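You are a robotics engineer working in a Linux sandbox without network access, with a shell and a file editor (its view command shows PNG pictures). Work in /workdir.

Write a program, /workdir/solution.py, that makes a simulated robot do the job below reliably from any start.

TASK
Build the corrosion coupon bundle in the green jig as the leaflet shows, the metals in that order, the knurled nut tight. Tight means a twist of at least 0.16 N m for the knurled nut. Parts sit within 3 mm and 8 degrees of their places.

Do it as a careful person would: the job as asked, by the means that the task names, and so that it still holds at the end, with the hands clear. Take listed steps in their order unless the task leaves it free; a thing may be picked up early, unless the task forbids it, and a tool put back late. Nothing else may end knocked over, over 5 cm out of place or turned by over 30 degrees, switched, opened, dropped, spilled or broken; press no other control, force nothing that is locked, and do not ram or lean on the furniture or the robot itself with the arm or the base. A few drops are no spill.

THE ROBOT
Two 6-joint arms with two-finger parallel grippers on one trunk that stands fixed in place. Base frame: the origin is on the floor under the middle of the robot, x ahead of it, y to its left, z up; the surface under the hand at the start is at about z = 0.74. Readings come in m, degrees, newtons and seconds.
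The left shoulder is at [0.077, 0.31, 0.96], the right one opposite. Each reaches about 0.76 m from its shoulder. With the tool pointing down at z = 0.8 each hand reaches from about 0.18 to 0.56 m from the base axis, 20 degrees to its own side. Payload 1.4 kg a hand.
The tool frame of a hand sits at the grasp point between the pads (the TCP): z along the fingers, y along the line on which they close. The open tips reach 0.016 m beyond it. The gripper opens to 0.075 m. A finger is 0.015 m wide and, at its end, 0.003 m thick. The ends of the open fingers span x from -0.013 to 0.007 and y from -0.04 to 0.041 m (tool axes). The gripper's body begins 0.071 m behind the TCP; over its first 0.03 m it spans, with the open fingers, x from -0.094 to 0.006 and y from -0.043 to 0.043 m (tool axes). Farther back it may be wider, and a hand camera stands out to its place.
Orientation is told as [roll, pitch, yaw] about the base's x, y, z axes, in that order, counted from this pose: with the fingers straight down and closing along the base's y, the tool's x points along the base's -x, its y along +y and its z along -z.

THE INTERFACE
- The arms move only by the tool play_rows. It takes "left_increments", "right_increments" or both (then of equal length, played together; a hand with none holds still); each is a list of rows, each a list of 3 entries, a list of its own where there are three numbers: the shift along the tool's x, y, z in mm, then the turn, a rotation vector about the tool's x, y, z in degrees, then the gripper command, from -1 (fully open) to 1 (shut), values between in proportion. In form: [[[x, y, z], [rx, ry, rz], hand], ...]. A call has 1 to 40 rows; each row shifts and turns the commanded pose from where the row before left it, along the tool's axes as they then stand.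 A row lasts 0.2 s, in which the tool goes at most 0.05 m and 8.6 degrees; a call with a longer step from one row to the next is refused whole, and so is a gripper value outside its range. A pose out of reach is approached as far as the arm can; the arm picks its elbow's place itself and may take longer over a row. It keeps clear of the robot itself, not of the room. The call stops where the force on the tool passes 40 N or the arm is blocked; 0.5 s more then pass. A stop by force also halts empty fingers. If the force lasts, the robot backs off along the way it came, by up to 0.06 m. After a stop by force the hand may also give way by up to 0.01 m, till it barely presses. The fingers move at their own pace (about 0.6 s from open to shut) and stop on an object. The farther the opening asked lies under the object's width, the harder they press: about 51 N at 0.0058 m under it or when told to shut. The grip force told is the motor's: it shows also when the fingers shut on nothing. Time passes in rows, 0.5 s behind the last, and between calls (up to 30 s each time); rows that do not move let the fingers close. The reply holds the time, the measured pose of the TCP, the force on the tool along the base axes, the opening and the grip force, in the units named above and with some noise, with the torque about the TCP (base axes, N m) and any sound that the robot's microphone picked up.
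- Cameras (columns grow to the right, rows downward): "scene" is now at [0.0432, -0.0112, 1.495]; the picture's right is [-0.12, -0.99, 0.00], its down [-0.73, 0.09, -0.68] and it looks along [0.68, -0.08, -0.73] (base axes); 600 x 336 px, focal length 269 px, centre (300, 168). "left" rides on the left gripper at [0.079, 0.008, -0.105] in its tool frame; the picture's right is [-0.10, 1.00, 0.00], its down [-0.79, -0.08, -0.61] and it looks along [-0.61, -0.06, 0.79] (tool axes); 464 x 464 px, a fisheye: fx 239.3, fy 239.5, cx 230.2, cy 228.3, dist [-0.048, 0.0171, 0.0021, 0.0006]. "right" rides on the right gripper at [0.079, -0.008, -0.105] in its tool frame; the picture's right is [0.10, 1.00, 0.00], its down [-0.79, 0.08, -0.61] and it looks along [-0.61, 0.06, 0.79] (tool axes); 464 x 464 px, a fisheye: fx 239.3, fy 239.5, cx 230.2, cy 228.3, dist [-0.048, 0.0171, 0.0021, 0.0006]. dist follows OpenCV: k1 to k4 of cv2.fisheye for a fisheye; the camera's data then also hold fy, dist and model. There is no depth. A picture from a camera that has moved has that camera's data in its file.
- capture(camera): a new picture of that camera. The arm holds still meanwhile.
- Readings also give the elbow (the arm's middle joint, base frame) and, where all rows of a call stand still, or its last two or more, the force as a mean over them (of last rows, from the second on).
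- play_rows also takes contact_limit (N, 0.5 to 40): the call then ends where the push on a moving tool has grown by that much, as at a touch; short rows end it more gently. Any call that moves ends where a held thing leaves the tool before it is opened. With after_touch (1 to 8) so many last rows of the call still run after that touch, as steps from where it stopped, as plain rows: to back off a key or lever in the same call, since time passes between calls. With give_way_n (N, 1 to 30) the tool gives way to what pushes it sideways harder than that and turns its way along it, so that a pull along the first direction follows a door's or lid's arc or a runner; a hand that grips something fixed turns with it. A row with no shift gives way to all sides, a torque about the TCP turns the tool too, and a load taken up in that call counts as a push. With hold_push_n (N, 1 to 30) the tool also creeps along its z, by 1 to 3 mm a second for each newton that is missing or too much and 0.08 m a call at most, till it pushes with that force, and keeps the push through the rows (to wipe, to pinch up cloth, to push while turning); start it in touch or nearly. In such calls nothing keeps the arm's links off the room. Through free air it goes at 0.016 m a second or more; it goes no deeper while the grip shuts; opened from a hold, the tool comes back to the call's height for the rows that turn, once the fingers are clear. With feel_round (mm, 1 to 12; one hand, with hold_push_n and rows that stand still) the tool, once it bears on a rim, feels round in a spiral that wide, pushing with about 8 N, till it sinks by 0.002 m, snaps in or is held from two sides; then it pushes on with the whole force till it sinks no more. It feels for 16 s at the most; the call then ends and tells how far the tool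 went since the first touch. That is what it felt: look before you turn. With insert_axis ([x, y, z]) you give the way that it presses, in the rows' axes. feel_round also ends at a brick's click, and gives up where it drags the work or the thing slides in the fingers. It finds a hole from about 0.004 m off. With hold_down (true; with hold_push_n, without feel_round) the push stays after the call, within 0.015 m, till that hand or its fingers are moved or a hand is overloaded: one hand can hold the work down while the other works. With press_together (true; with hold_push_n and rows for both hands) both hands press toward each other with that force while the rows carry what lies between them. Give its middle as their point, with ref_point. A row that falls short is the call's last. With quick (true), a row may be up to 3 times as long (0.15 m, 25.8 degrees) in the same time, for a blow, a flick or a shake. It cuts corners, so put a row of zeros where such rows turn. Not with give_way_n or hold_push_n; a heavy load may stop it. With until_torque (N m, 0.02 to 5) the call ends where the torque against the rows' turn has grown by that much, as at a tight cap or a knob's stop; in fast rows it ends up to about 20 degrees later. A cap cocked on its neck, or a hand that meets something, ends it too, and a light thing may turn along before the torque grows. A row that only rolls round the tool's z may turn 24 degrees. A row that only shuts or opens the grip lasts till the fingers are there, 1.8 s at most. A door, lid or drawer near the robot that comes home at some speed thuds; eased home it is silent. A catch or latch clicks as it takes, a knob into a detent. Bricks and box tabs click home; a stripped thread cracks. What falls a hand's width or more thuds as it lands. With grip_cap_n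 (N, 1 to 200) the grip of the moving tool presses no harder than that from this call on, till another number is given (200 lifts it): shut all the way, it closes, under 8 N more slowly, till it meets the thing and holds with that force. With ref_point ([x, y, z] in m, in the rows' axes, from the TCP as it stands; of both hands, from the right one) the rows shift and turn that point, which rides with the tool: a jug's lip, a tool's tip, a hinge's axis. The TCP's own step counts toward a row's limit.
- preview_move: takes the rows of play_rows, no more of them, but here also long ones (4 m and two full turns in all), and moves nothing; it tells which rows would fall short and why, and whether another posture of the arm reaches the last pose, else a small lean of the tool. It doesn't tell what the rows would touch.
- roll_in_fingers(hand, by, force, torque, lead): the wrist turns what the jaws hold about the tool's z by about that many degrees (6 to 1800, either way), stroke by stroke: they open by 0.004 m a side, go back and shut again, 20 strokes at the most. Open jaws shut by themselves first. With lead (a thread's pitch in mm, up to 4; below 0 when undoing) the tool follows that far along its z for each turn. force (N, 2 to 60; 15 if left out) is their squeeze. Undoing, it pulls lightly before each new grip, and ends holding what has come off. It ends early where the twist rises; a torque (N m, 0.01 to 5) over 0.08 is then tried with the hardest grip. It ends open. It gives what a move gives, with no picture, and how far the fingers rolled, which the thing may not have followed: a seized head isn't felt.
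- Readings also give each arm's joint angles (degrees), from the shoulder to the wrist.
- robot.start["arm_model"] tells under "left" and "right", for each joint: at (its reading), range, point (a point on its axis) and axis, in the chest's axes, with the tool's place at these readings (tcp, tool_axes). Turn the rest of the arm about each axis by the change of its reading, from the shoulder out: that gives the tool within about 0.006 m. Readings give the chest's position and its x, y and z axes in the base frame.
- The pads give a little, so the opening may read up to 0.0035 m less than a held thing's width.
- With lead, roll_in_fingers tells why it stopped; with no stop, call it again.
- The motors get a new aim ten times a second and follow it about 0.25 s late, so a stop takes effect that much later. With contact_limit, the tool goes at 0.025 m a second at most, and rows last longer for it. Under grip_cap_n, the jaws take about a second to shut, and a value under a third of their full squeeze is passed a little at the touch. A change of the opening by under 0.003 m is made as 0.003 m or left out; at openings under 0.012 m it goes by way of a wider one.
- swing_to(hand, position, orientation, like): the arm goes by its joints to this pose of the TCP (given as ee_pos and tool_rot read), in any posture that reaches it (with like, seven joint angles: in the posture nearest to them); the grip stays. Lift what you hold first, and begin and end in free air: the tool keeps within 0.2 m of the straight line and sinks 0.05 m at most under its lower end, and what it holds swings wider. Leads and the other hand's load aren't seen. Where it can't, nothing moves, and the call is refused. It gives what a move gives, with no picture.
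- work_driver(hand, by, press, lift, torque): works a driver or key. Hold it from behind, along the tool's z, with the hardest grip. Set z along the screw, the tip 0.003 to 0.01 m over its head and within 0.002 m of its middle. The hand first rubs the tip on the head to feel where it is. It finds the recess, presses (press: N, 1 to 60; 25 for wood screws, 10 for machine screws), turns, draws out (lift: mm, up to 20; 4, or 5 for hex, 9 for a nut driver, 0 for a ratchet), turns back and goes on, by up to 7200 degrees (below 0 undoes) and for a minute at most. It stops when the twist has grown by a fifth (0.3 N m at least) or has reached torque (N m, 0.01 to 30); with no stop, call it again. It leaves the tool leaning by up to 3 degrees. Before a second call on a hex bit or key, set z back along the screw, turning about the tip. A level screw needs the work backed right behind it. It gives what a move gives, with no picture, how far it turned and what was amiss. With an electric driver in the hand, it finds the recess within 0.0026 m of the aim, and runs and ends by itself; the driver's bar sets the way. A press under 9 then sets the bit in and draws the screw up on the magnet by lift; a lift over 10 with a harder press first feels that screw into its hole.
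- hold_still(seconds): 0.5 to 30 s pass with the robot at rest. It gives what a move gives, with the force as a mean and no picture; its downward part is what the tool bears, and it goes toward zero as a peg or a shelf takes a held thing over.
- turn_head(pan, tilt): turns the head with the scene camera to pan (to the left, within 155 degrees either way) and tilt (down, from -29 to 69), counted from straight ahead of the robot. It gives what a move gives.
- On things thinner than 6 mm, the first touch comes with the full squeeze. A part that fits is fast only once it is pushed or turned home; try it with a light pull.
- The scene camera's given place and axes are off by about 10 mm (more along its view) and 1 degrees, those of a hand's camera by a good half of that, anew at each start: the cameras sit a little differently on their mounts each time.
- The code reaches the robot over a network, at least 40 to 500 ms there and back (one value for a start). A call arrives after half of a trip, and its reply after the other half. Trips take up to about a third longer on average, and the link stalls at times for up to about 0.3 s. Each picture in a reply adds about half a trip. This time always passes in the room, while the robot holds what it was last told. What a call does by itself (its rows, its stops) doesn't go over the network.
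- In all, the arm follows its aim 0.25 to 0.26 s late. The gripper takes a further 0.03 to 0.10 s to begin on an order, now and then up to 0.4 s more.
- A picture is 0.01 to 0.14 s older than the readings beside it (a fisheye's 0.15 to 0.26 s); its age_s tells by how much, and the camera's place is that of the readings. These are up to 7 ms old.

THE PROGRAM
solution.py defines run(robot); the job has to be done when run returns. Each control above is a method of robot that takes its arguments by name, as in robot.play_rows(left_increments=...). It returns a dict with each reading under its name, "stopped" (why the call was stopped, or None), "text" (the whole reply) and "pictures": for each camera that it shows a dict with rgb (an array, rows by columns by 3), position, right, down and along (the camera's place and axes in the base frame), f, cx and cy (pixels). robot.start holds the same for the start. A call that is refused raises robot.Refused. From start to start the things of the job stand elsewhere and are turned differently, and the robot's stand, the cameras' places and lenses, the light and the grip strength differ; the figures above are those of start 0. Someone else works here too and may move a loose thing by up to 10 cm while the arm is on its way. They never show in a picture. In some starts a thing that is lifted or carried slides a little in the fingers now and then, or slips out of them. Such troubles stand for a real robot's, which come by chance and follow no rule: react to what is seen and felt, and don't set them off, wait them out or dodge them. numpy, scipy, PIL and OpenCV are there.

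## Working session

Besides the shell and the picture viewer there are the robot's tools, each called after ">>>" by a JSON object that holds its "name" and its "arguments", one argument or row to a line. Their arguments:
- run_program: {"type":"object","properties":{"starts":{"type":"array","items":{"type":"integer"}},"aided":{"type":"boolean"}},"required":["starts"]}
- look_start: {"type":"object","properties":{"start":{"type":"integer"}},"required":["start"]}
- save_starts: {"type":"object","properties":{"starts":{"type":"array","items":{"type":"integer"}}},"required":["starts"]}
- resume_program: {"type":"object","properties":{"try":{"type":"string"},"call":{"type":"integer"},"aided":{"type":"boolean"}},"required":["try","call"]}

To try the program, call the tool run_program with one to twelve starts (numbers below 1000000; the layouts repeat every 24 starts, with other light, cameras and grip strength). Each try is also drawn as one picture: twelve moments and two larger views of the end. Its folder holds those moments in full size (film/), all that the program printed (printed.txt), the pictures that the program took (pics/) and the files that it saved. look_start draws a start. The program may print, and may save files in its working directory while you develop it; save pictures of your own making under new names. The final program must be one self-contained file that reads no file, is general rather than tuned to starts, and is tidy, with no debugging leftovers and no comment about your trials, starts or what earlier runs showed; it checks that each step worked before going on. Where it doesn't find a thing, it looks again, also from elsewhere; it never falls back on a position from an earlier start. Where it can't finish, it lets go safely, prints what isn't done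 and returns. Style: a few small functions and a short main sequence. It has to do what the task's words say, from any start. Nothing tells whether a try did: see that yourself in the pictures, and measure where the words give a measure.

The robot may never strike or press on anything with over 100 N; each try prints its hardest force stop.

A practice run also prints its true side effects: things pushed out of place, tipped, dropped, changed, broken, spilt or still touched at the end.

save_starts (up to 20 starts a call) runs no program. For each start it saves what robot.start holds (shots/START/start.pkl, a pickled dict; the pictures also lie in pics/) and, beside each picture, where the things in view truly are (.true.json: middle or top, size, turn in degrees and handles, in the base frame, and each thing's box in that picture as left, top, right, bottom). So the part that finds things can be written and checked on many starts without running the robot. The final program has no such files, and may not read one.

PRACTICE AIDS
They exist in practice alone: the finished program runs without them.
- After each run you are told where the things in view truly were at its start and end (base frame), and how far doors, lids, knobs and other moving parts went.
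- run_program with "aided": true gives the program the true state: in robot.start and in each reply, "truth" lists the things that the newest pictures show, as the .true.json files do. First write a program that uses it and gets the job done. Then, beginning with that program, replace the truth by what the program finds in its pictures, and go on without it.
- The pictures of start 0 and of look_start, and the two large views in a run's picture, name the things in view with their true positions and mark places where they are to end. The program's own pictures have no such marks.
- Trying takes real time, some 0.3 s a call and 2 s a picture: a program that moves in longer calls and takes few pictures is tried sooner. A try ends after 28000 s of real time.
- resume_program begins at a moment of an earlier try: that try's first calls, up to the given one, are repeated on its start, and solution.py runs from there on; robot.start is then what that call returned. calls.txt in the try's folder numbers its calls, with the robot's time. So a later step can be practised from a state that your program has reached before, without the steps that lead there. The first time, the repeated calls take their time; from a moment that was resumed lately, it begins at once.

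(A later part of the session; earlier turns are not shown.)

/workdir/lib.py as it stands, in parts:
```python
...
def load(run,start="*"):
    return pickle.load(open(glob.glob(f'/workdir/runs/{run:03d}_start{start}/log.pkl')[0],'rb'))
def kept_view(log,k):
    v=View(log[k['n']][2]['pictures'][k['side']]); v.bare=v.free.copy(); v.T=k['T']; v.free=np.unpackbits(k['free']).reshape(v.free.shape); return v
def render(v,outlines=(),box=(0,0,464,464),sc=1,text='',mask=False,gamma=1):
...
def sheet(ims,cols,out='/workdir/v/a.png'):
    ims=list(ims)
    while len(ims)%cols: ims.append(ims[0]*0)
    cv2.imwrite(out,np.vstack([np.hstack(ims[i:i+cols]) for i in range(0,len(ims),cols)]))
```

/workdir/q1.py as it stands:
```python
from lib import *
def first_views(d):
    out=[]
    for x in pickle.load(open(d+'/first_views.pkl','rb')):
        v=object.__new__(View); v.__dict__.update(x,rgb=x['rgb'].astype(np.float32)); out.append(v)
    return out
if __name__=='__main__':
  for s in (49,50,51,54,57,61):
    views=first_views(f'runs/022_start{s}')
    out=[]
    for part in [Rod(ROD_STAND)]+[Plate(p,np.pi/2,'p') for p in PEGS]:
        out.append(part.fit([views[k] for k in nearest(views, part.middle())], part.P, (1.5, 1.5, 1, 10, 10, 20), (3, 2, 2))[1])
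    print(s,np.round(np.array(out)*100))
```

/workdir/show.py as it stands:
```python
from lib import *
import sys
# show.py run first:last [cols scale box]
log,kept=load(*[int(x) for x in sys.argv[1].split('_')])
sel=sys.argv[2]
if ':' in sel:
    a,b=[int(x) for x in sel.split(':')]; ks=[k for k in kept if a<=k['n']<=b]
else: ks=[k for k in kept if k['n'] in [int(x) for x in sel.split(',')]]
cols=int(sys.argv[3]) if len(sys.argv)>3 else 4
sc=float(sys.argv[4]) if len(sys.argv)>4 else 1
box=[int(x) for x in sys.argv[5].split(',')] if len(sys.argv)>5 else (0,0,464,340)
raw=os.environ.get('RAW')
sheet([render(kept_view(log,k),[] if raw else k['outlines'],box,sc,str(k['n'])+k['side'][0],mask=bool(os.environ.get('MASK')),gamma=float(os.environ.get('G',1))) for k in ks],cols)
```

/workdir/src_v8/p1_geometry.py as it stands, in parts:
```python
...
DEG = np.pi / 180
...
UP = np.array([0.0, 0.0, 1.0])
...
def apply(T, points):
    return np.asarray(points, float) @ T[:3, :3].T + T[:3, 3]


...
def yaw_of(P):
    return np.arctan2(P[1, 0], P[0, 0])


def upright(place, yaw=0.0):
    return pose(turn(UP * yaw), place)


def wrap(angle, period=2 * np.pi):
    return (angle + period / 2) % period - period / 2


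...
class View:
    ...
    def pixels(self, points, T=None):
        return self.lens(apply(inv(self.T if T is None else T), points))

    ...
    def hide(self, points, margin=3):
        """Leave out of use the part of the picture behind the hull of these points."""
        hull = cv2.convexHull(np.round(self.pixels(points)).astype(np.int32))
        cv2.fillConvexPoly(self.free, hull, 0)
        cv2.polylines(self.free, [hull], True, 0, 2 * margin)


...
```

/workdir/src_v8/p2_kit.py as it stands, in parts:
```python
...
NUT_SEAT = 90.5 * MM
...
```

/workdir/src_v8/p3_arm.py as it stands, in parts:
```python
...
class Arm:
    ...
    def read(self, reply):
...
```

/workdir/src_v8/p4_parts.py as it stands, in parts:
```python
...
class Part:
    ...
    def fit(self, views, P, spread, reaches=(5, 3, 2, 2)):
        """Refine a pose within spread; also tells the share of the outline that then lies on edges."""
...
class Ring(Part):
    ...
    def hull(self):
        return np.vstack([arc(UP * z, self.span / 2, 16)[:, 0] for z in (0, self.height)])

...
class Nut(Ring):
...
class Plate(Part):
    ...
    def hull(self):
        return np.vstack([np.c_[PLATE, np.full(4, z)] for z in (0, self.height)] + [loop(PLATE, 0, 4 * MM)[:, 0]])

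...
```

View /workdir/runs/032_start157/film.png

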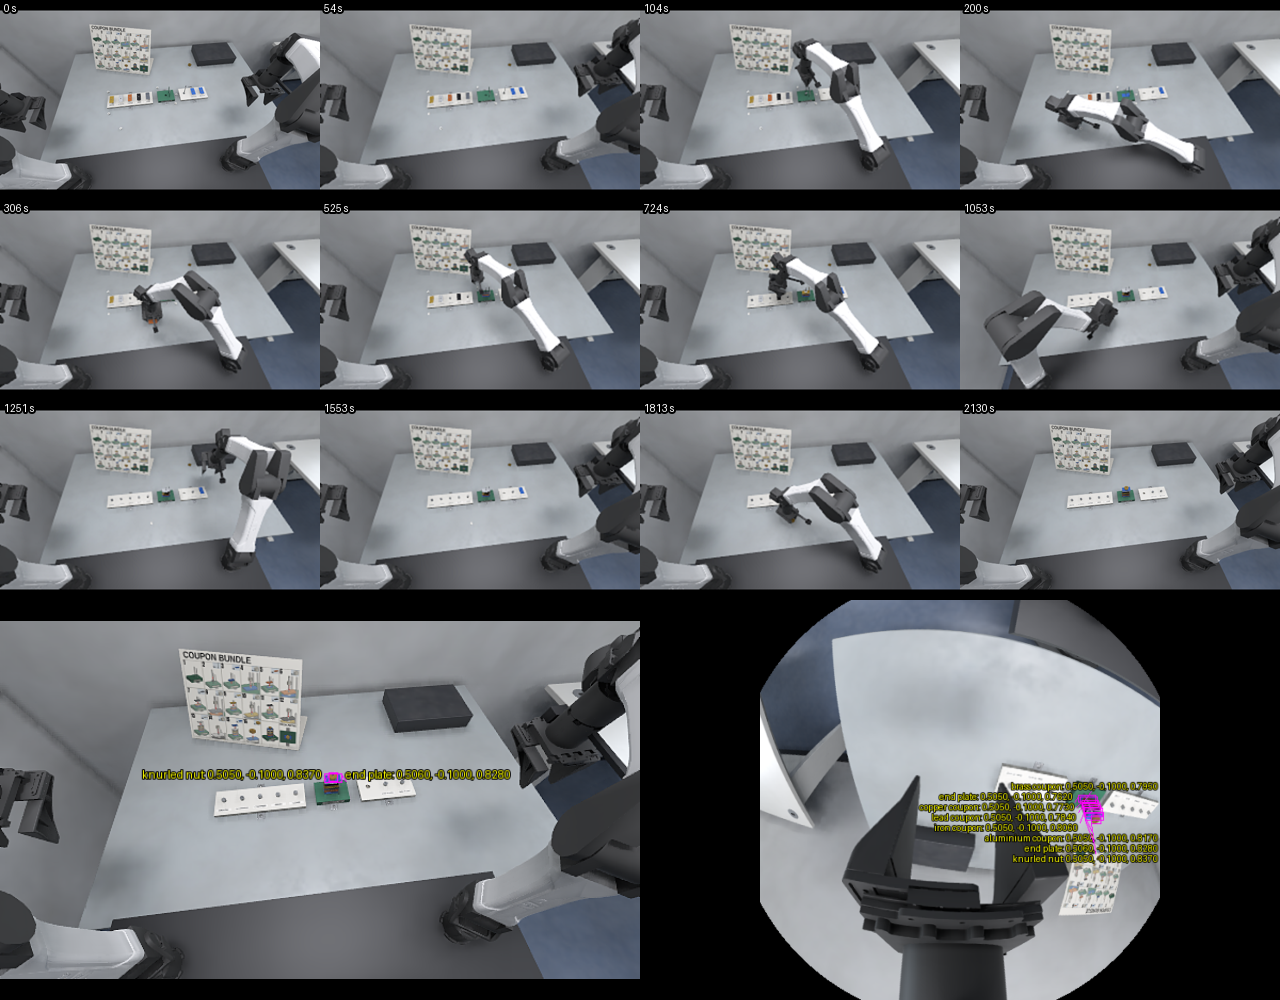

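```bash
cd /workdir && show(){ awk -F'[][]' -v a=$2 -v b=$3 '$2>=a && $2<=b' runs/032_start$1/notes.txt | grep -v " fit \| locate \| stock \|NEIGH\|STILL" | cut -c1-175; }; show 157 410 700
```

```text
[413] hover [-2.   3.5 -2.4  3.4  9.9  1. ]
[415] hover [-0.2 -0.1 -1.1 -2.6 -6.5  0.7]
[419] gripped 11.9 8.1 [-81.2 365.6   0.2] [-82.4 366.4   0.7]
[420] hold 0.6 [ 4.5  0.  17. ] true-est space [-2.9  2.4  0.3] tilt 0 
[422] BROKEN OFF stopped in row 9 (left hand): the held thing left the tool; the commanded pose is now the measured one [  5.7 236.2 172.5] [20.9 25.9 92.1 27.5 93.   3.4]
[422] LOST spacer 0.0 [  5.7 236.2 172.5]
[453] SEARCH 0.29 [-211.  374.    7.] 0.27 [-211.  373.    6.] 0.20 [  1. 111.  29.] 0.17 [ -2. 359.  31.]
[453] FOUND spacer [-211.4  373.7    7.1] axis [ 48. -88.   0.] true-est space [ 0.4  0.3 -1.1] tilt 90
[453] FERRY spacer [-213.3  377.3    7.1] left 43 lean/yaw/end [ 18.  118.5   0. ] 14 True
[458] hover [-0.3  0.5 -1.2 -2.9  0.9 -1. ]
[461] gripped 12.2 5.2 [-217.8  384.4    5.1] [-213.5  377.7    7.4]
[472] put down [ 1.2 -1.3  2.1 -6.3 -7.8 -1. ] 8.2 [ 33. -35.  87.]
[474] PLAN spacer [-166.1  100.1    0. ] right 10 lean/yaw/end [ 6. 45.  0.] 14 True
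[479] hover [ 1.6  0.1  4.1 -9.3  7.8 -7.2]
[482] gripped 0.0 16.6 [-172.9   92.2    2.6] [-169.6   97.5   -0.6]
[515] SEARCH 0.26 [ 52. 129.  11.] 0.21 [-179.  113.    2.] 0.15 [  2. 301.  29.] 0.10 [-20. -24.  75.]
[515] FOUND spacer [ 52.  128.6  11.2] axis [84. -0. 54.] 
[515] FERRY spacer [ 48.6 128.6   9. ] left 65 lean/yaw/end [ 24.3 -37.8   0. ] 14 True
[520] GONE spacer [ 49.4 129.5   9.2] 0.3333333333333333
[551] SEARCH 0.20 [-178.  114.    2.] 0.15 [ -2. 346.  32.] 0.10 [-25. -24.  85.] 0.07 [-12. 137.  57.]
[551] FOUND spacer [ 51.9 129.9  12.1] axis [84. -0. 55.] 
[551] FERRY spacer [ 48.5 130.    9.9] left 63 lean/yaw/end [ 24.3 -38.1   0. ] 14 True
[556] hover [ 0.1 -1.3  0.5 -3.8  1.2 -4.3]
[563] gripped 0.0 1.6 [ 52.7 130.3   1.5] [ 48.6 131.    9.1]
[595] SEARCH 0.22 [-178.  114.    2.] 0.21 [-178.  114.    2.] 0.15 [ -3. 346.  32.] 0.10 [ 20. -17.  39.]
[595] FOUND spacer [ 51.3 131.5  12.4] axis [84. -1. 55.] 
[595] FERRY spacer [ 48.  131.5  10.2] right 64 lean/yaw/end [24.3 37.4  0. ] 14 True
[599] hover [ -2.2  -5.4  -7.9  -6.5  11.7 -10. ]
[601] hover [ 0.   0.3  2.6  0.3 -1.1  2.1]
[609] gripped 0.0 3.4 [ 52.8 130.2   0.9] [ 48.5 129.8   9.9]
[642] SEARCH 0.29 [-11.  17.  83.] 0.24 [-178.  112.    3.] 0.21 [38. 11. 30.] 0.11 [ 11. 225.  25.]
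[642] FOUND spacer [-11.5  16.7  83.2] axis [89. -1. 46.] 
[642] DRAW spacer [-15.   16.8  81.4] right 10 lean/yaw/end [54.  24.9  0. ] 0 None
[646] GONE spacer [-15.   16.8  81.4] 0.3055555555555556
[678] SEARCH 0.36 [-178.  112.    5.] 0.23 [ 47. 244.  21.] 0.15 [  2. 302.  30.] 0.12 [ 25. -16.  28.]
[678] FOUND spacer [-178.5  112.     4. ] axis [  0.   0. 100.] 
[678] PLAN spacer [-178.5  112.     0. ] right 10 lean/yaw/end [ 6. 45.  0.] 14 True
[682] hover [ 1.1 -2.7 -2.4 -3.7  7.8 -4.7]
[684] hover [ 0.2  0.2 -0.7 -1.2  0.9 -1.8]
[687] gripped 11.9 7.4 [-182.   108.     2.8] [-178.5  110.8    2.3]
[688] hold 0.53 [ 2.5 -0.  15.9] true-est space [ 0.   1.  -1.9] tilt 180 
[691] hold 0.75 [ 2.  0. 16.] true-est space [-1.2 -0.4  0.4] tilt 179 
[693] hold 0.78 [ 2.  0. 16.] true-est space [ 0.1 -0.2 -0.4] tilt 179 
[693] over [-2.7 -2.   0.4] [-4.8 13.  -1.8]
[695] hold 0.69 [ 1.9  0.1 16. ] true-est space [-0.7 -0.2 -0.1] tilt 179 
[695] over [ 0.1 -0.   3.1] [-5.5  4.9 -2.9]
[699] entered 0 [ 0.1  0.4 -6.4] 0.3
[700] lowered [ 1.   0.5 81.5] -1.5 78 0.6
```

```bash
cd /workdir && show(){ awk -F'[][]' -v a=$2 -v b=$3 '$2>=a && $2<=b' runs/032_start$1/notes.txt | grep -v " fit \| locate \| stock \|NEIGH\|STILL" | cut -c1-175; }; show 158 181 365; echo; show 153 180 240
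```

```text
[181] SEATED spacer 0.8 true-est space [-0.5 -0.1  1. ] tilt 0 0.5
[181] CHECKPOINT 401
[181] FERRY lead coupon [  6. 119.  24.] left 123 lean/yaw/end [ 24. -90.   0.] 51 False
[186] hover [ 1.8 -0.2 -1.4  2.2  5.9 -2.8]
[188] gripped 49.5 3.2 [  6.2 119.5  19.7] [  5.8 118.2  23.4]
[191] BROKEN OFF stopped in row 5 (left hand): the held thing left the tool; the commanded pose is now the measured one [  5.  117.5 146.2] [ 28.7  58.3  39.6  68.4  69.6 -54.
[191] LOST lead coupon 0.0 [  5.  117.5 146.2]
[222] SEARCH 0.37 [13. 72.  6.] 0.37 [13. 72.  6.] 0.37 [13. 72.  6.] 0.34 [13. 72.  6.]
[222] FOUND lead coupon [12.9 71.5  6.3] axis [  7.  -3. 100.] true-est lead  [ 2.1  1.5 -4.3] tilt 180
[222] FERRY lead coupon [12.8 71.6  4.8] left 159 lean/yaw/end [ 45.1 -97.2   0. ] 51 True
[227] GONE lead coupon [13.4 71.   5.5] 0.3181818181818182
[258] SEARCH 0.28 [13. 71.  6.] 0.28 [13. 71.  6.] 0.26 [13. 72.  6.] 0.11 [ 1. 46. 49.]
[258] FOUND lead coupon [12.9 71.5  6.3] axis [  7.  -3. 100.] true-est lead  [ 2.1  1.5 -4.3] tilt 180
[258] FERRY lead coupon [12.8 71.5  4.8] left 159 lean/yaw/end [ 45.1 -97.3   0. ] 51 True
[263] hover [  1.4  -2.7  -0.3  -4.1 -10.7  -1.2]
[265] hover [-0.9 -1.3  0.4  0.3 -1.8 -3.1]
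[270] gripped 0.0 2.1 [17.6 70.   1.3] [14.2 71.4  5.5]
[302] SEARCH 0.25 [-42.  74.   4.] 0.24 [-42.  74.   4.] 0.24 [-42.  74.   4.] 0.18 [-42.  71.  14.]
[302] FOUND lead coupon [-42.   74.2   6. ] axis [-14.  -9.  99.] 
[302] FERRY lead coupon [-41.8  74.3   4.5] right 15 lean/yaw/end [ 9.3 32.7  0. ] 51 True
[306] hover [ 0.1 -0.  -1.  -2.4 -7.5  3.7]
[308] gripped 0.0 3.3 [-43.1  68.5   3.8] [-41.9  73.5   3. ]
[341] SEARCH 0.28 [-19.  73.   7.] 0.27 [-19.  73.   7.] 0.27 [-19.  73.   7.] 0.16 [-19.  69.   8.]
[341] FOUND lead coupon [-19.   72.7   6.9] axis [  0.   0. 100.] true-est lead  [ 1.  -1.7 -4.9] tilt 180
[341] FERRY lead coupon [-19.   72.7   5.4] right 18 lean/yaw/end [ 9.  88.9  0. ] 51 True
[345] hover [ 1.2 -2.4 -0.2 -4.9 -4.8 -7.5]
[347] hover [ 0.9 -1.5 -0.1 -0.9  0.2  3.2]
[351] gripped 49.5 6.1 [-16.7  65.6  -0.3] [-16.   71.2   3.6]
[361] put down [ 1.3 -1.8  1.5 -3.9 -7.1 -2. ] 6.2 [ -1.   0. 100.]
[363] PLAN lead coupon [-141.2  116.6    0. ] right 17 lean/yaw/end [12.  -0.1  0. ] 51 True

[181] SEATED spacer 0.8 true-est space [-0.8 -0.4  0.9] tilt 0 0.5
[181] CHECKPOINT 430
[181] PLAN lead coupon [  6. 119.  24.] right 152 lean/yaw/end [18. 90.  0.] 51 False
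[185] hover [-3.  -1.5 -8.5 -4.5  6.8 -4.2]
[187] hover [-1.2 -0.6 -0.2  1.3 -1.9 -2. ]
[189] gripped 0.0 0.7 [  2.4 115.8  26.3] [  6.  119.8  23.9]
[222] SEARCH 0.13 [ 43. 240.  16.] 0.07 [25.  7. 27.] 0.07 [ -3. 240.  36.] 0.06 [-211. -131.   89.]
[222] FOUND lead coupon [  6.2 119.1  25.5] axis [  0.   0. 100.] true-est lead  [-0.2 -0.1  0.5] tilt 0
[222] PLAN lead coupon [  6.2 119.1  24. ] right 152 lean/yaw/end [18.  88.1  0. ] 51 False
[226] hover [-1.1 -0.2 -1.2  5.1 -1.   3.6]
[228] gripped 49.6 2.3 [  6.7 116.3  22.3] [  6.3 120.2  23.8]
[229] hold 0.7 [ 2.8 -0.  14.5] true-est lead  [ 0.1 -0.8  0.3] tilt 0 
[232] hold 0.9 [ 3.2 -0.  14.4] true-est lead  [-1.   0.1 -0.4] tilt 1 
[234] hold 0.87 [ 3.2 -0.  14.4] true-est lead  [-0.6 -0.9 -0. ] tilt 1 
[234] over [-0.9 -0.3  5.5] [ 4.6  2.4 -0.5]
[237] entered 0 [-0.3 -0.7 -6. ] 1.0
[238] lowered [ 0.3 -1.3 44.5] -0.5 42 1.6
```

```bash
cd /workdir && grep -h "stroke\|knot 0" runs/032_start160/notes.txt | cut -c1-110 | sed -n 1,34p; grep -h "stroke\|knot 0" runs/032_start146/notes.txt | cut -c1-110 | sed -n 1,14p; grep -h "TOP" runs/032_start158/notes.txt; cat ev.py
```

```text
[435] stroke left [ 27.   27.6 -92.4]
[438] knot 0 True [-2.9  3.9 -4.3] twist 0.03 push -0.4 width 50.2
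[446] knot 0 True [-0.2 -0.1  0.9] twist 0.07 push -0.2 width 50.2
[454] knot 0 True [-1.2  0.4 -0.3] twist 0.02 push -0.5 width 50.2
[458] knot 0 True [ 0.4 -0.4  0.6] twist 0.03 push -1.1 width 44.2
[462] knot 0 True [ 0.3 -0.  -0.1] twist 0.04 push -0.1 width 44.0
[466] knot 0 True [0.3 0.8 0.3] twist 0.03 push 0.0 width 43.8
[470] knot 0 True [0.9 0.5 0.1] twist 0.05 push -0.1 width 44.3
[474] knot 0 True [ 0.2  0.1 -0.6] twist 0.06 push 0.0 width 44.2
[478] knot 0 True [-0.1  0.4 -1.4] twist 0.05 push -0.4 width 43.8
[482] knot 0 True [ 8.4  0.6 10.2] twist 0.09 push 9.4 width 44.5
[483] knot 0 True [-2.1  2.1 -3.7] twist 0.03 push -0.7 width 44.3
[484] knot 0 True [-1.2  0.  -1.5] twist 0.06 push -0.9 width 44.3
[488] knot 0 True [-1.1  0.5 -1.8] twist 0.03 push 0.0 width 44.2
[492] knot 0 True [ 0.3  0.1 -1.4] twist 0.04 push -0.1 width 43.8
[496] knot 0 True [7.2 0.3 9.4] twist 0.04 push 10.0 width 44.5
[497] knot 0 True [6.  1.4 8. ] twist 0.08 push 10.8 width 44.5
[498] knot 0 True [5.3 1.7 7.4] twist 0.07 push 13.7 width 44.5
[501] knot 0 True [-6.7 -1.8 -8.8] twist 0.05 push 0.2 width 44.5
[502] knot 0 True [-3.6 -2.  -6. ] twist 0.05 push 0.8 width 44.5
[503] knot 0 True [-3.9  0.2 -3.7] twist 0.04 push 0.0 width 44.5
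[506] knot 0 True [-1.1  0.1 -2.9] twist 0.02 push -0.4 width 44.5
[510] knot 0 True [-1.7  0.7 -2.4] twist 0.03 push -0.6 width 44.3
[511] knot 0 True [ 0.  -0.6 -1.3] twist 0.03 push -0.9 width 44.3
[515] knot 0 True [ 5.2 -1.   8.7] twist 0.1 push 9.4 width 43.8
[516] knot 0 True [4.3 0.3 7.7] twist 0.09 push 12.0 width 43.8
[517] knot 0 True [4.4 0.2 7.3] twist 0.13 push 12.3 width 43.8
[520] knot 0 True [-5.5 -0.7 -8.2] twist 0.01 push 0.0 width 43.8
[521] knot 0 True [-3.8  0.2 -5. ] twist 0.02 push -0.2 width 43.8
[522] knot 0 True [-1.9  0.8 -3.9] twist 0.06 push 0.6 width 43.8
[525] knot 0 True [-0.4 -0.7 -2.3] twist 0.03 push 0.3 width 43.8
[529] knot 0 True [-1.6  1.4 -3. ] twist 0.03 push -0.3 width 44.2
[530] knot 0 True [-2.3  0.4 -0.9] twist 0.02 push -0.5 width 44.2
[531] knot 0 True [ 4.9 -0.4  8.1] twist 0.07 push 9.0 width 44.2
[427] stroke left [ 24.   21.5 -93.5]
[430] knot 0 True [-1.2  3.1 -4. ] twist 0.04 push 0.2 width 49.8
[438] knot 0 True [ 0.1 -0.1  0. ] twist 0.04 push 0.0 width 49.8
[446] knot 0 True [-0.5 -0.  -0. ] twist 0.03 push 0.1 width 49.8
[450] knot 0 True [-2.5  0.7 -0.3] twist 0.06 push -1.3 width 43.9
[451] knot 0 True [-0.1  0.3 -0.1] twist 0.06 push 0.1 width 43.9
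[455] knot 0 True [-0.8  0.6 -0.1] twist 0.02 push -0.5 width 43.9
[459] knot 0 True [-1.2  1.4 -1.2] twist 0.08 push -0.3 width 44.2
[463] knot 0 True [ 1.1  0.  -1. ] twist 0.01 push 0.9 width 44.2
[467] knot 0 True [ 0.6 -0.6 -0. ] twist 0.03 push -0.6 width 44.6
[471] knot 0 True [-0.3  0.7 -0.3] twist 0.07 push 0.1 width 43.9
[475] knot 0 True [ 0.5 -0.2 -1. ] twist 0.07 push -0.5 width 44.2
[479] knot 0 True [-0.4  0.5 -0.3] twist 0.06 push 0.0 width 44.2
[483] knot 0 True [ 1.  -0.6 -0.3] twist 0.05 push -0.3 width 44.2
[864] TOP [-1.7  0.6 86.4] 6.408167071189451 [56.8 55.4 43.  36.7 36.4 41.6 39.  31.2 52.6 48.5 40.4 41.3 33.3 34.6 37.3]
# replays the searches of a run offline:  ev.py run [start...]
from q1 import *
import re,sys,time
def events(run,s):
    d=f'runs/{run:03d}_start{s}'; out=[]; cp=None; plan=None; near=None
    for l in open(d+'/notes.txt'):
        m=re.match(r'\[(\d+)\] (\w+)',l)
        if not m: continue
        n,k=int(m[1]),m[2]
        vec=lambda: np.array([float(x) for x in re.findall(r'\[([-\d. e]+)\]',l[m.end():])[0].split()])*MM
        if k=='CHECKPOINT': cp,plan=n,None
        if k in('PLAN','FERRY'):
            if plan is None: plan=vec()
            near=vec()
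        if k in('INJECT','LOST'): near=vec()
        if k=='STILL': out.append((run,s,n,cp,plan,near))
    return out
_L={}
def setup(e):
    run,s,n,cp,plan,near=e; d=f'runs/{run:03d}_start{s}'
    if (run,s) not in _L: _L.clear(); _L[run,s]=load(run,s)
    log,kept=_L[run,s]
    arms,kit,steps,w=restore(f'{d}/cp_{cp}.pkl',None); kit.first_views=first_views(d)
    part=min(kit.loose,key=lambda p:np.linalg.norm(p.P[:3,3]-plan)); kit.loose.remove(part)
    fv=kit.first_views; P0=Rod(ROD_STAND).P if isinstance(part,Rod) else part.P
    if not hasattr(part,'colour'): part.colour=part.shade([fv[k] for k in nearest(fv,part.middle())],part.P)
    ks=[k for k in kept if k['n']<=n][-14:]
    views=[kept_view(log,k) for k in ks]
    rod=[t for l in log for t in l[2].get('truth') or [] if t['name']=='tie rod'][0]
    jig=np.array([0.505,round((rod['centre'][1]+0.125)/0.05)*0.05,0.74])
    truth={tuple(t['centre']):t for k in ks for t in log[k['n']][2].get('truth') or [] if t['name']==part.name}
    truth=[(np.array(c)-jig,t.get('tilt')) for c,t in truth.items()]
    known=[p.middle() for p in kit.loose+kit.built]
    truth=[t for t in truth if all(np.linalg.norm(t[0]-k)>0.005 for k in known)]
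    return arms,kit,part,views,near,truth
def one(e):
    arms,kit,part,views,near,truth=setup(e); t=time.time()
    P=stray_pose(views,kit,part,near,0.05)[1]; t=time.time()-t
    f=sorted(FOUND,key=lambda f:-f[0]*f[1]); s='%d/%d %s'%(e[1],e[2],part.name[:6])
    if P is None: return s+' NONE true '+str([(np.round(a/MM),b) for a,b in truth])
    lay_down(kit,part,P); mid=part.middle()
    other=[g for g in f if np.linalg.norm(part.middle(g[3])-mid)>0.012][:1]
    s+=' %.2f next %s at %s t%.0f'%(f[0][0]*f[0][1],['%.2f %s'%(g[0]*g[1],np.round(part.middle(g[3])/MM)) for g in other],np.round(mid/MM),np.degrees(np.arccos(part.P[2,2])))
    if truth: tr=min(truth,key=lambda t:np.linalg.norm(t[0]-mid)); s+=' err %s t%s'%(np.round((mid-tr[0])/MM,1),tr[1])
    s+=' %.0fs | '%t
    kit.loose.append(part); t=time.time()
    plan=plan_to_jig(arms,kit,part)
    if plan.cost==np.inf: plan=plan_to_middle(arms,kit,part)
    if plan.cost==np.inf: return s+'NO PLAN'
    T=plan.T
    return s+'%s %s c%.0f lean %.0f yaw %.0f span %.0f %.0fs'%('ferry' if plan.yaw is None else 'direct',plan.arm.side[0],plan.cost,np.degrees(np.arctan2(-T[2,0],-T[2,2])),np.degrees(np.arctan2(-T[0,1],T[1,1])),plan.span/MM,time.time()-t)
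if __name__=='__main__':
    from multiprocessing import Pool
    cv2.setNumThreads(1)
    run=int(sys.argv[1]); E=[]
    for a in sys.argv[2:]:
        s,*ns=a.split(':'); E+=[e for e in events(run,int(s)) if not ns or str(e[2]) in ns[0].split(',')]
    with Pool(2) as p:
        for r in p.imap(one,E): print(r,flush=True)
```

```bash
cd /workdir && python - <<'E'
import glob,numpy as np
np.set_printoptions(precision=1,suppress=True,linewidth=200)
Z=[]
for d in sorted(glob.glob('runs/03[012]_*')):
    L=open(d+'/notes.txt').read().splitlines()
    for l in L:
        w=l.split()
        if len(w)<3: continue
        if w[1] in('PLAN','FERRY'): lands=w[-1]=='True'; name=w[2]
        if w[1]=='gripped' and not lands and name not in('tie','spacer','knurled'):
            a,b=[np.array(x.split(']')[0].split(),float) for x in l.split('[')[2:4]]
            if b[2]>20: Z.append(a[2]-b[2])
print(len(Z),np.histogram(Z,np.arange(-8,5))[0],np.arange(-8,4))
E
```

```text
244 [  0   0   1  11  75 132  20   3   1   0   1   0] [-8 -7 -6 -5 -4 -3 -2 -1  0  1  2  3]
```

```bash
cd /workdir && python - <<'E'
import pickle,numpy as np
np.set_printoptions(precision=1,suppress=True,linewidth=200)
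log,kept=pickle.load(open('/workdir/runs/032_start160/log.pkl','rb'))
for n in (478,480,481,482,483,484,492,494,495,496,497,498,499,501):
    r=log[n][2]
    print(n,len(log[n][1].get('left_increments',[])),np.array(r['left_joint angles']),np.array(r['left_ee_pos'])*1000,r['left_tool_rot'],r['left_contact_force'],r['left_moment'],r['left_width'],[l for l in r['text'].splitlines() if ':' not in l[:22] and 'allow' not in l])
print([k['n'] for k in kept if 490<k['n']<530])
E
OMP_NUM_THREADS=1 python show.py 32_160 500,519,505 3 1.2 30,60,430,400
```

```text
478 22 [ 38.   54.3   0.   54.7  53.1 110.9  47.9] [496.7  -4.3 852.2] [0.0, -27.2, 13.3] [5.1, -4.4, -0.4] [0.09, -0.01, 0.05] 0.0438 []
480 16 [ 29.8  59.3   0.   45.6  61.9  65.6 -61.2] [506.    5.4 849.8] [0.4, -27.5, -94.0] [-5.8, 2.1, 0.8] [-0.02, -0.05, 0.09] 0.0243 []
481 1 [ 29.9  59.3   0.   46.   62.2  65.4 -62.5] [504.4   6.2 848.2] [0.3, -27.4, -95.2] [5.2, -2.1, 0.6] [0.02, 0.01, -0.01] 0.0443 []
482 22 [ 37.8  53.8   0.   53.6  52.8 112.1  47.4] [505.3  -3.9 863.8] [-0.6, -29.4, 13.6] [2.1, -3.2, 9.4] [0.27, 0.05, 0.09] 0.0445 []
483 6 [ 37.9  54.5   0.   54.8  53.5 110.7  47.8] [494.7  -2.6 849.9] [0.5, -26.6, 12.9] [6.5, -5.9, -0.7] [0.02, -0.02, 0.03] 0.0443 []
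484 6 [ 37.9  54.5   0.   54.2  53.7 110.1  47.9] [495.6  -4.7 852. ] [-0.2, -26.5, 13.3] [5.9, -4.9, -0.9] [0.02, -0.01, 0.06] 0.0443 []
492 22 [ 37.9  54.6   0.   54.2  53.5 110.6  47.9] [497.1  -4.6 852.2] [-0.1, -27.0, 13.3] [5.7, -6.4, -0.1] [0.06, 0.0, 0.04] 0.0438 []
494 16 [ 29.8  59.2   0.   45.8  61.5  65.5 -61.4] [507.1   4.8 849.8] [0.7, -27.7, -94.3] [-6.5, 3.4, 1.4] [-0.05, -0.03, 0.09] 0.0234 []
495 1 [ 29.9  59.2   0.   46.3  61.7  65.3 -62.6] [505.2   5.2 848.2] [0.7, -27.7, -95.4] [5.1, -2.1, 1.2] [0.02, 0.02, -0.04] 0.0445 []
496 22 [ 37.9  54.    0.   53.4  53.1 112.1  47.4] [504.1  -4.2 862.9] [-0.4, -29.1, 13.4] [3.1, -3.7, 10.0] [0.26, 0.06, 0.04] 0.0445 []
497 6 [ 37.9  53.8   0.   53.9  53.1 112.1  47.5] [502.9  -3.1 861.5] [-0.1, -28.9, 13.4] [1.5, -2.6, 10.8] [0.34, 0.09, 0.08] 0.0445 []
498 6 [ 37.9  53.6   0.   54.5  52.7 112.   47.4] [502.2  -2.8 861. ] [-0.2, -28.9, 13.4] [1.6, -1.6, 13.7] [0.39, 0.06, 0.07] 0.0445 []
499 6 [ 37.9  53.7   0.   51.3  55.9 109.1  46.2] [497.5  -9.1 872.7] [-1.4, -26.7, 11.9] [-6.4, 6.1, -1.3] [0.02, -0.06, -0.02] 0.0445 []
501 6 [ 37.8  55.1   0.   54.9  53.7 109.   48.7] [491.   -5.1 843.7] [-0.4, -24.9, 13.7] [5.4, -5.9, 0.2] [0.06, 0.04, 0.05] 0.0445 []
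[500, 505, 519, 524]
```

View /workdir/v/a.png

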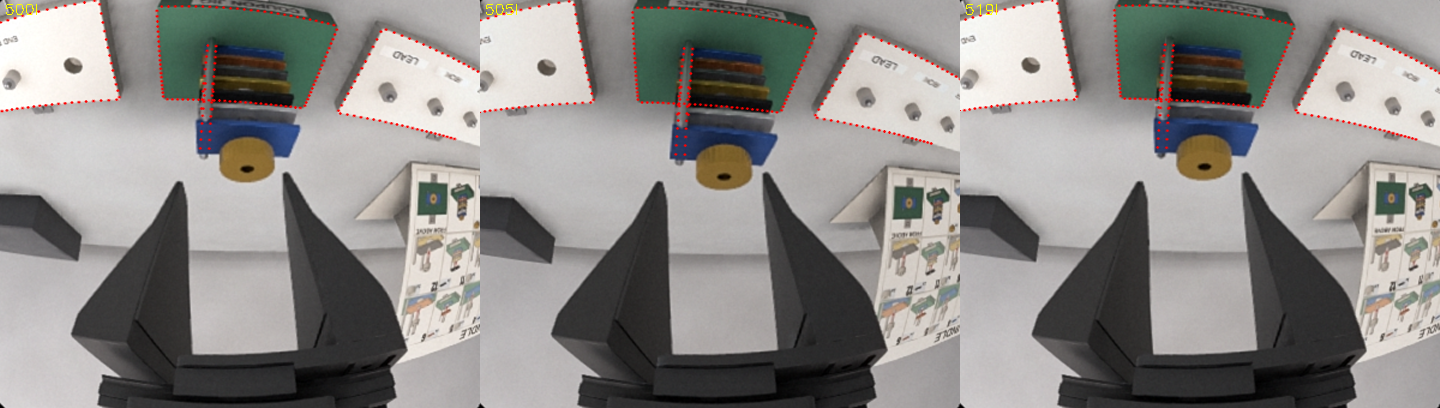

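```bash
cd /workdir && python - <<'E'
import glob,numpy as np
np.set_printoptions(precision=1,suppress=True,linewidth=200)
for d in sorted(glob.glob('runs/03[12]_*')):
    L=open(d+'/notes.txt').read().splitlines()
    st=[l for l in L if ' stroke ' in l]
    K=[(np.array(l.split('[')[2].split(']')[0].split(),float),float(l.split('push')[1].split()[0])) for l in L if 'knot 0' in l]
    b=[k for k in K if k[1]>4]
    if st: print(d[5:],st[0].split(']',1)[1],len(K),'pushed',len(b),np.median([k[0] for k in b],0) if b else '')
E
```

```text
031_start102  stroke right [ 12.   90.3 -39.7] 25 pushed 0 
031_start118  stroke right [ 21.   86.9 -23.1] 26 pushed 0 
031_start121  stroke right [ 21.   93.1 -21.9] 28 pushed 0 
031_start123  stroke left [ 12.  37. -93.] 24 pushed 0 
031_start124  stroke left [ 12.   36.8 -93.2] 34 pushed 0 
031_start130  stroke left [ 21.   20.1 -89.9] 29 pushed 0 
031_start131  stroke right [ 12.   93.2 -36.8] 32 pushed 0 
031_start137  stroke right [ 18.   84.7 -30.3] 32 pushed 0 
031_start138  stroke right [ 12.   92.3 -37.7] 26 pushed 0 
031_start139  stroke right [ 12.   85.1 -44.9] 26 pushed 0 
031_start96  stroke right [ 18.   87.3 -32.7] 26 pushed 0 
032_start123  stroke left [ 12.  37. -93.] 31 pushed 0 
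032_start143  stroke right [ 12.   86.2 -43.8] 27 pushed 0 
032_start146  stroke left [ 24.   21.5 -93.5] 45 pushed 6 [ 5.4 -0.7  7.5]
032_start147  stroke left [ 12.   33.3 -96.7] 23 pushed 0 
032_start148  stroke left [ 12.   33.7 -96.3] 26 pushed 0 
032_start152  stroke right [ 12.   85.4 -44.6] 25 pushed 0 
032_start153  stroke right [ 12.   86.6 -43.4] 26 pushed 0 
032_start156  stroke right [ 12.   88.2 -41.8] 25 pushed 0 
032_start157  stroke right [ 12.   87.6 -42.4] 23 pushed 0 
032_start158  stroke right [ 12.   87.8 -42.2] 25 pushed 0 
032_start159  stroke right [ 12.   86.9 -43.1] 26 pushed 0 
032_start160  stroke left [ 27.   27.6 -92.4] 64 pushed 17 [ 4.7 -0.9  7.5]
```

```bash
cd /workdir && OMP_NUM_THREADS=1 python - <<'E'
from lib import *
ims=[]
for run,s in((32,158),(31,139),(32,147)):
    log,kept=load(run,s); k=kept[-1]; v=kept_view(log,k)
    c=v.pixels(UP*0.08); box=(c[0]-70,c[1]-70,c[0]+70,c[1]+70)
    ims.append(render(v,k['outlines'][:3],box,3.6,str(s)))
    print([ (t['name'],t['yaw']) for t in log[k['n']][2]['truth'] if 'end' in t['name']])
sheet(ims,3)
E
grep -h "locate" runs/032_start158/notes.txt | tail -2;grep -h "locate" runs/031_start139/notes.txt | tail -2
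```

```text
[('end plate', 91.0), ('end plate', 92.0)]
[('end plate', 90.0), ('end plate', 92.0)]
[('end plate', -90.0), ('end plate', -88.0)]
[766] locate 0 0.7 242 [-0.9  0.1  0.2  0.6 -7.8  0.2] [2.5 2.8 3. ] [0.3 0.1 0.2]
[864] locate 0 0.77 239 [-1.5  1.6 -0.9  1.3  0.3  4.1] [2.6 3.1 3.2] [0.4 0.2 0.2]
[542] locate 0 0.64 237 [ 0.2 -0.   0.2  5.7 -3.8 -6.9] [2.5 2.8 2.9] [0.4 0.1 0.2]
[633] locate 0 0.72 233 [ 2.7  2.5 -1.5  7.2 22.6 -4.4] [2.6 3.  3.1] [0.4 0.3 0.3]
```

View /workdir/v/a.png

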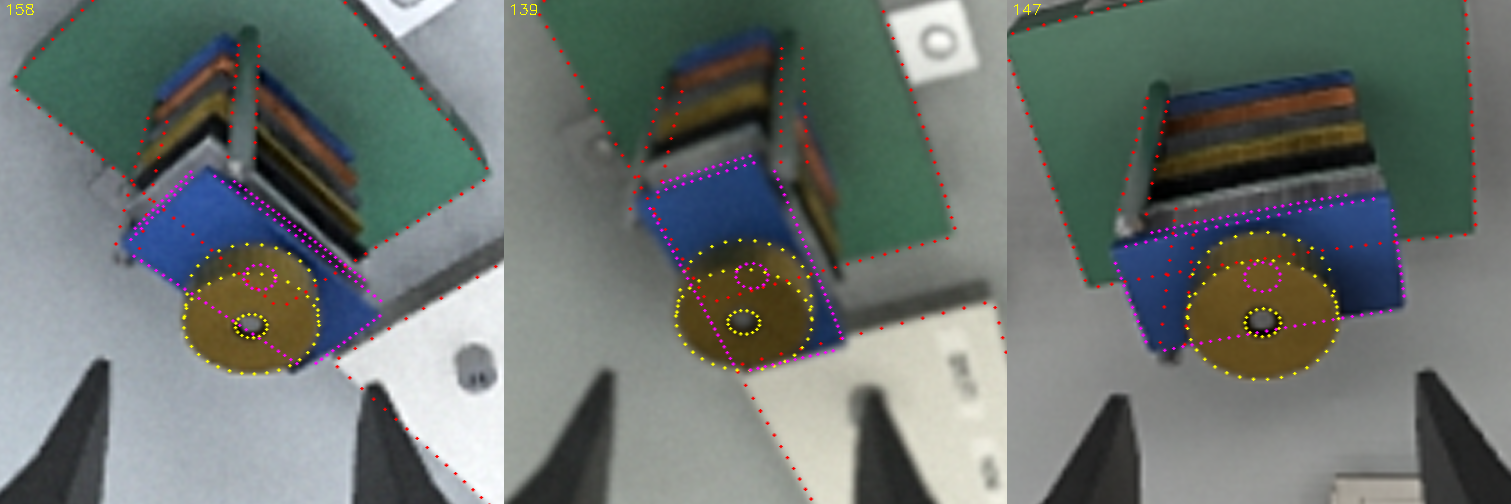

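```bash
cd /workdir && cat > /tmp/top.py <<'E'
import sys; sys.path.insert(0,'/workdir')
from lib import *
import lib
lib.note=lambda *a:None; lib.keep=lambda *a:None
for d in sorted(glob.glob('runs/03[12]_*')):
    if 'TOP' not in open(d+'/notes.txt').read(): continue
    log,kept=pickle.load(open(d+'/log.pkl','rb')); k=kept[-1]; v=kept_view(log,k); del log
    nut,plate=Nut((0,0,0)),Plate((0,0,0),0,'p')
    P,share=nut.fit([v], upright(UP * NUT_SEAT), (1, 1, 1, 5, 5, 1)); v.hide(apply(P, nut.hull()), 1)
    out=[]
    for place,sp,re in((UP*0.086,1,(5,3,2,2)),(P[:3,3]-UP*0.0045,1,(5,3,2,2)),(P[:3,3]-UP*0.0045,.4,(5,3,2,2)),(P[:3,3]-UP*0.0045,.4,(3,2,2))):
        fits=[plate.fit([v],upright(place,yaw*DEG),(sp,sp,sp,5,5,60),re) for yaw in range(0,180,12)]
        Q,s=max(fits,key=lambda f:f[1]); out.append('%5.1f %.2f'%(wrap(yaw_of(Q),np.pi)/DEG,s))
    print(d[5:].ljust(13),*out,sep=' | ')
E
OMP_NUM_THREADS=1 python /tmp/top.py
```

```text
031_start102  |   3.6 0.64 |   5.7 0.56 |   5.9 0.52 |   3.2 0.71
031_start118  |  -1.5 0.70 |  -2.2 0.67 |  -2.1 0.57 |  -1.6 0.58
031_start121  |   2.1 0.95 |   4.1 0.77 |   2.2 0.86 |   2.0 0.62
031_start123  |   1.5 0.80 |   1.3 0.79 |   1.0 0.80 |   1.3 0.73
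031_start124  |   2.2 0.73 | -85.9 0.52 |   2.2 0.47 |   2.3 0.81
031_start130  |   1.4 0.83 |   1.9 0.83 |   1.7 0.82 |   1.7 0.82
031_start131  |   0.4 0.72 |  -0.6 0.70 |   0.6 0.72 |   0.9 0.52
031_start137  |   0.9 0.71 |   1.0 0.71 |   1.2 0.70 |   1.1 0.72
031_start138  |   0.8 0.52 |   8.1 0.53 |   1.2 0.52 |   2.3 0.76
031_start139  |   6.4 0.52 |   1.8 0.77 |   1.8 0.77 |   1.5 0.78
031_start96   |   1.1 0.67 |   1.0 0.67 |   2.1 0.68 |   2.1 0.68
032_start123  |   1.8 0.87 |   1.8 0.87 |   1.8 0.87 |   1.8 0.87
032_start143  |  -2.1 0.55 |   0.4 0.63 |   1.1 0.60 |   1.1 0.60
032_start146  |   1.7 0.90 |   1.7 0.90 |   1.8 0.91 |   1.8 0.91
032_start147  |   2.6 0.86 |   2.6 0.86 |   2.6 0.86 |   2.6 0.86
032_start148  |   1.3 0.84 |   1.3 0.84 |   1.3 0.84 |   1.3 0.84
032_start152  |   0.3 0.77 |  -0.2 0.72 |   0.1 0.72 |  -0.0 0.70
032_start153  |  -0.9 0.73 |  -0.9 0.71 |  -0.9 0.73 |  -0.9 0.73
032_start156  |  -0.2 0.68 |  -0.2 0.68 |  -0.1 0.68 |  -0.2 0.72
032_start157  |  -8.3 0.44 |  -8.3 0.42 |  -2.1 0.46 |   0.5 0.72
032_start158  |   1.4 0.51 | -87.0 0.52 | -70.7 0.52 |   2.4 0.62
032_start159  |   2.3 0.77 |   2.3 0.76 |   2.8 0.64 |   2.8 0.64
032_start160  |   1.0 0.97 |   1.0 0.97 |   1.0 0.97 |   1.0 0.97
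```

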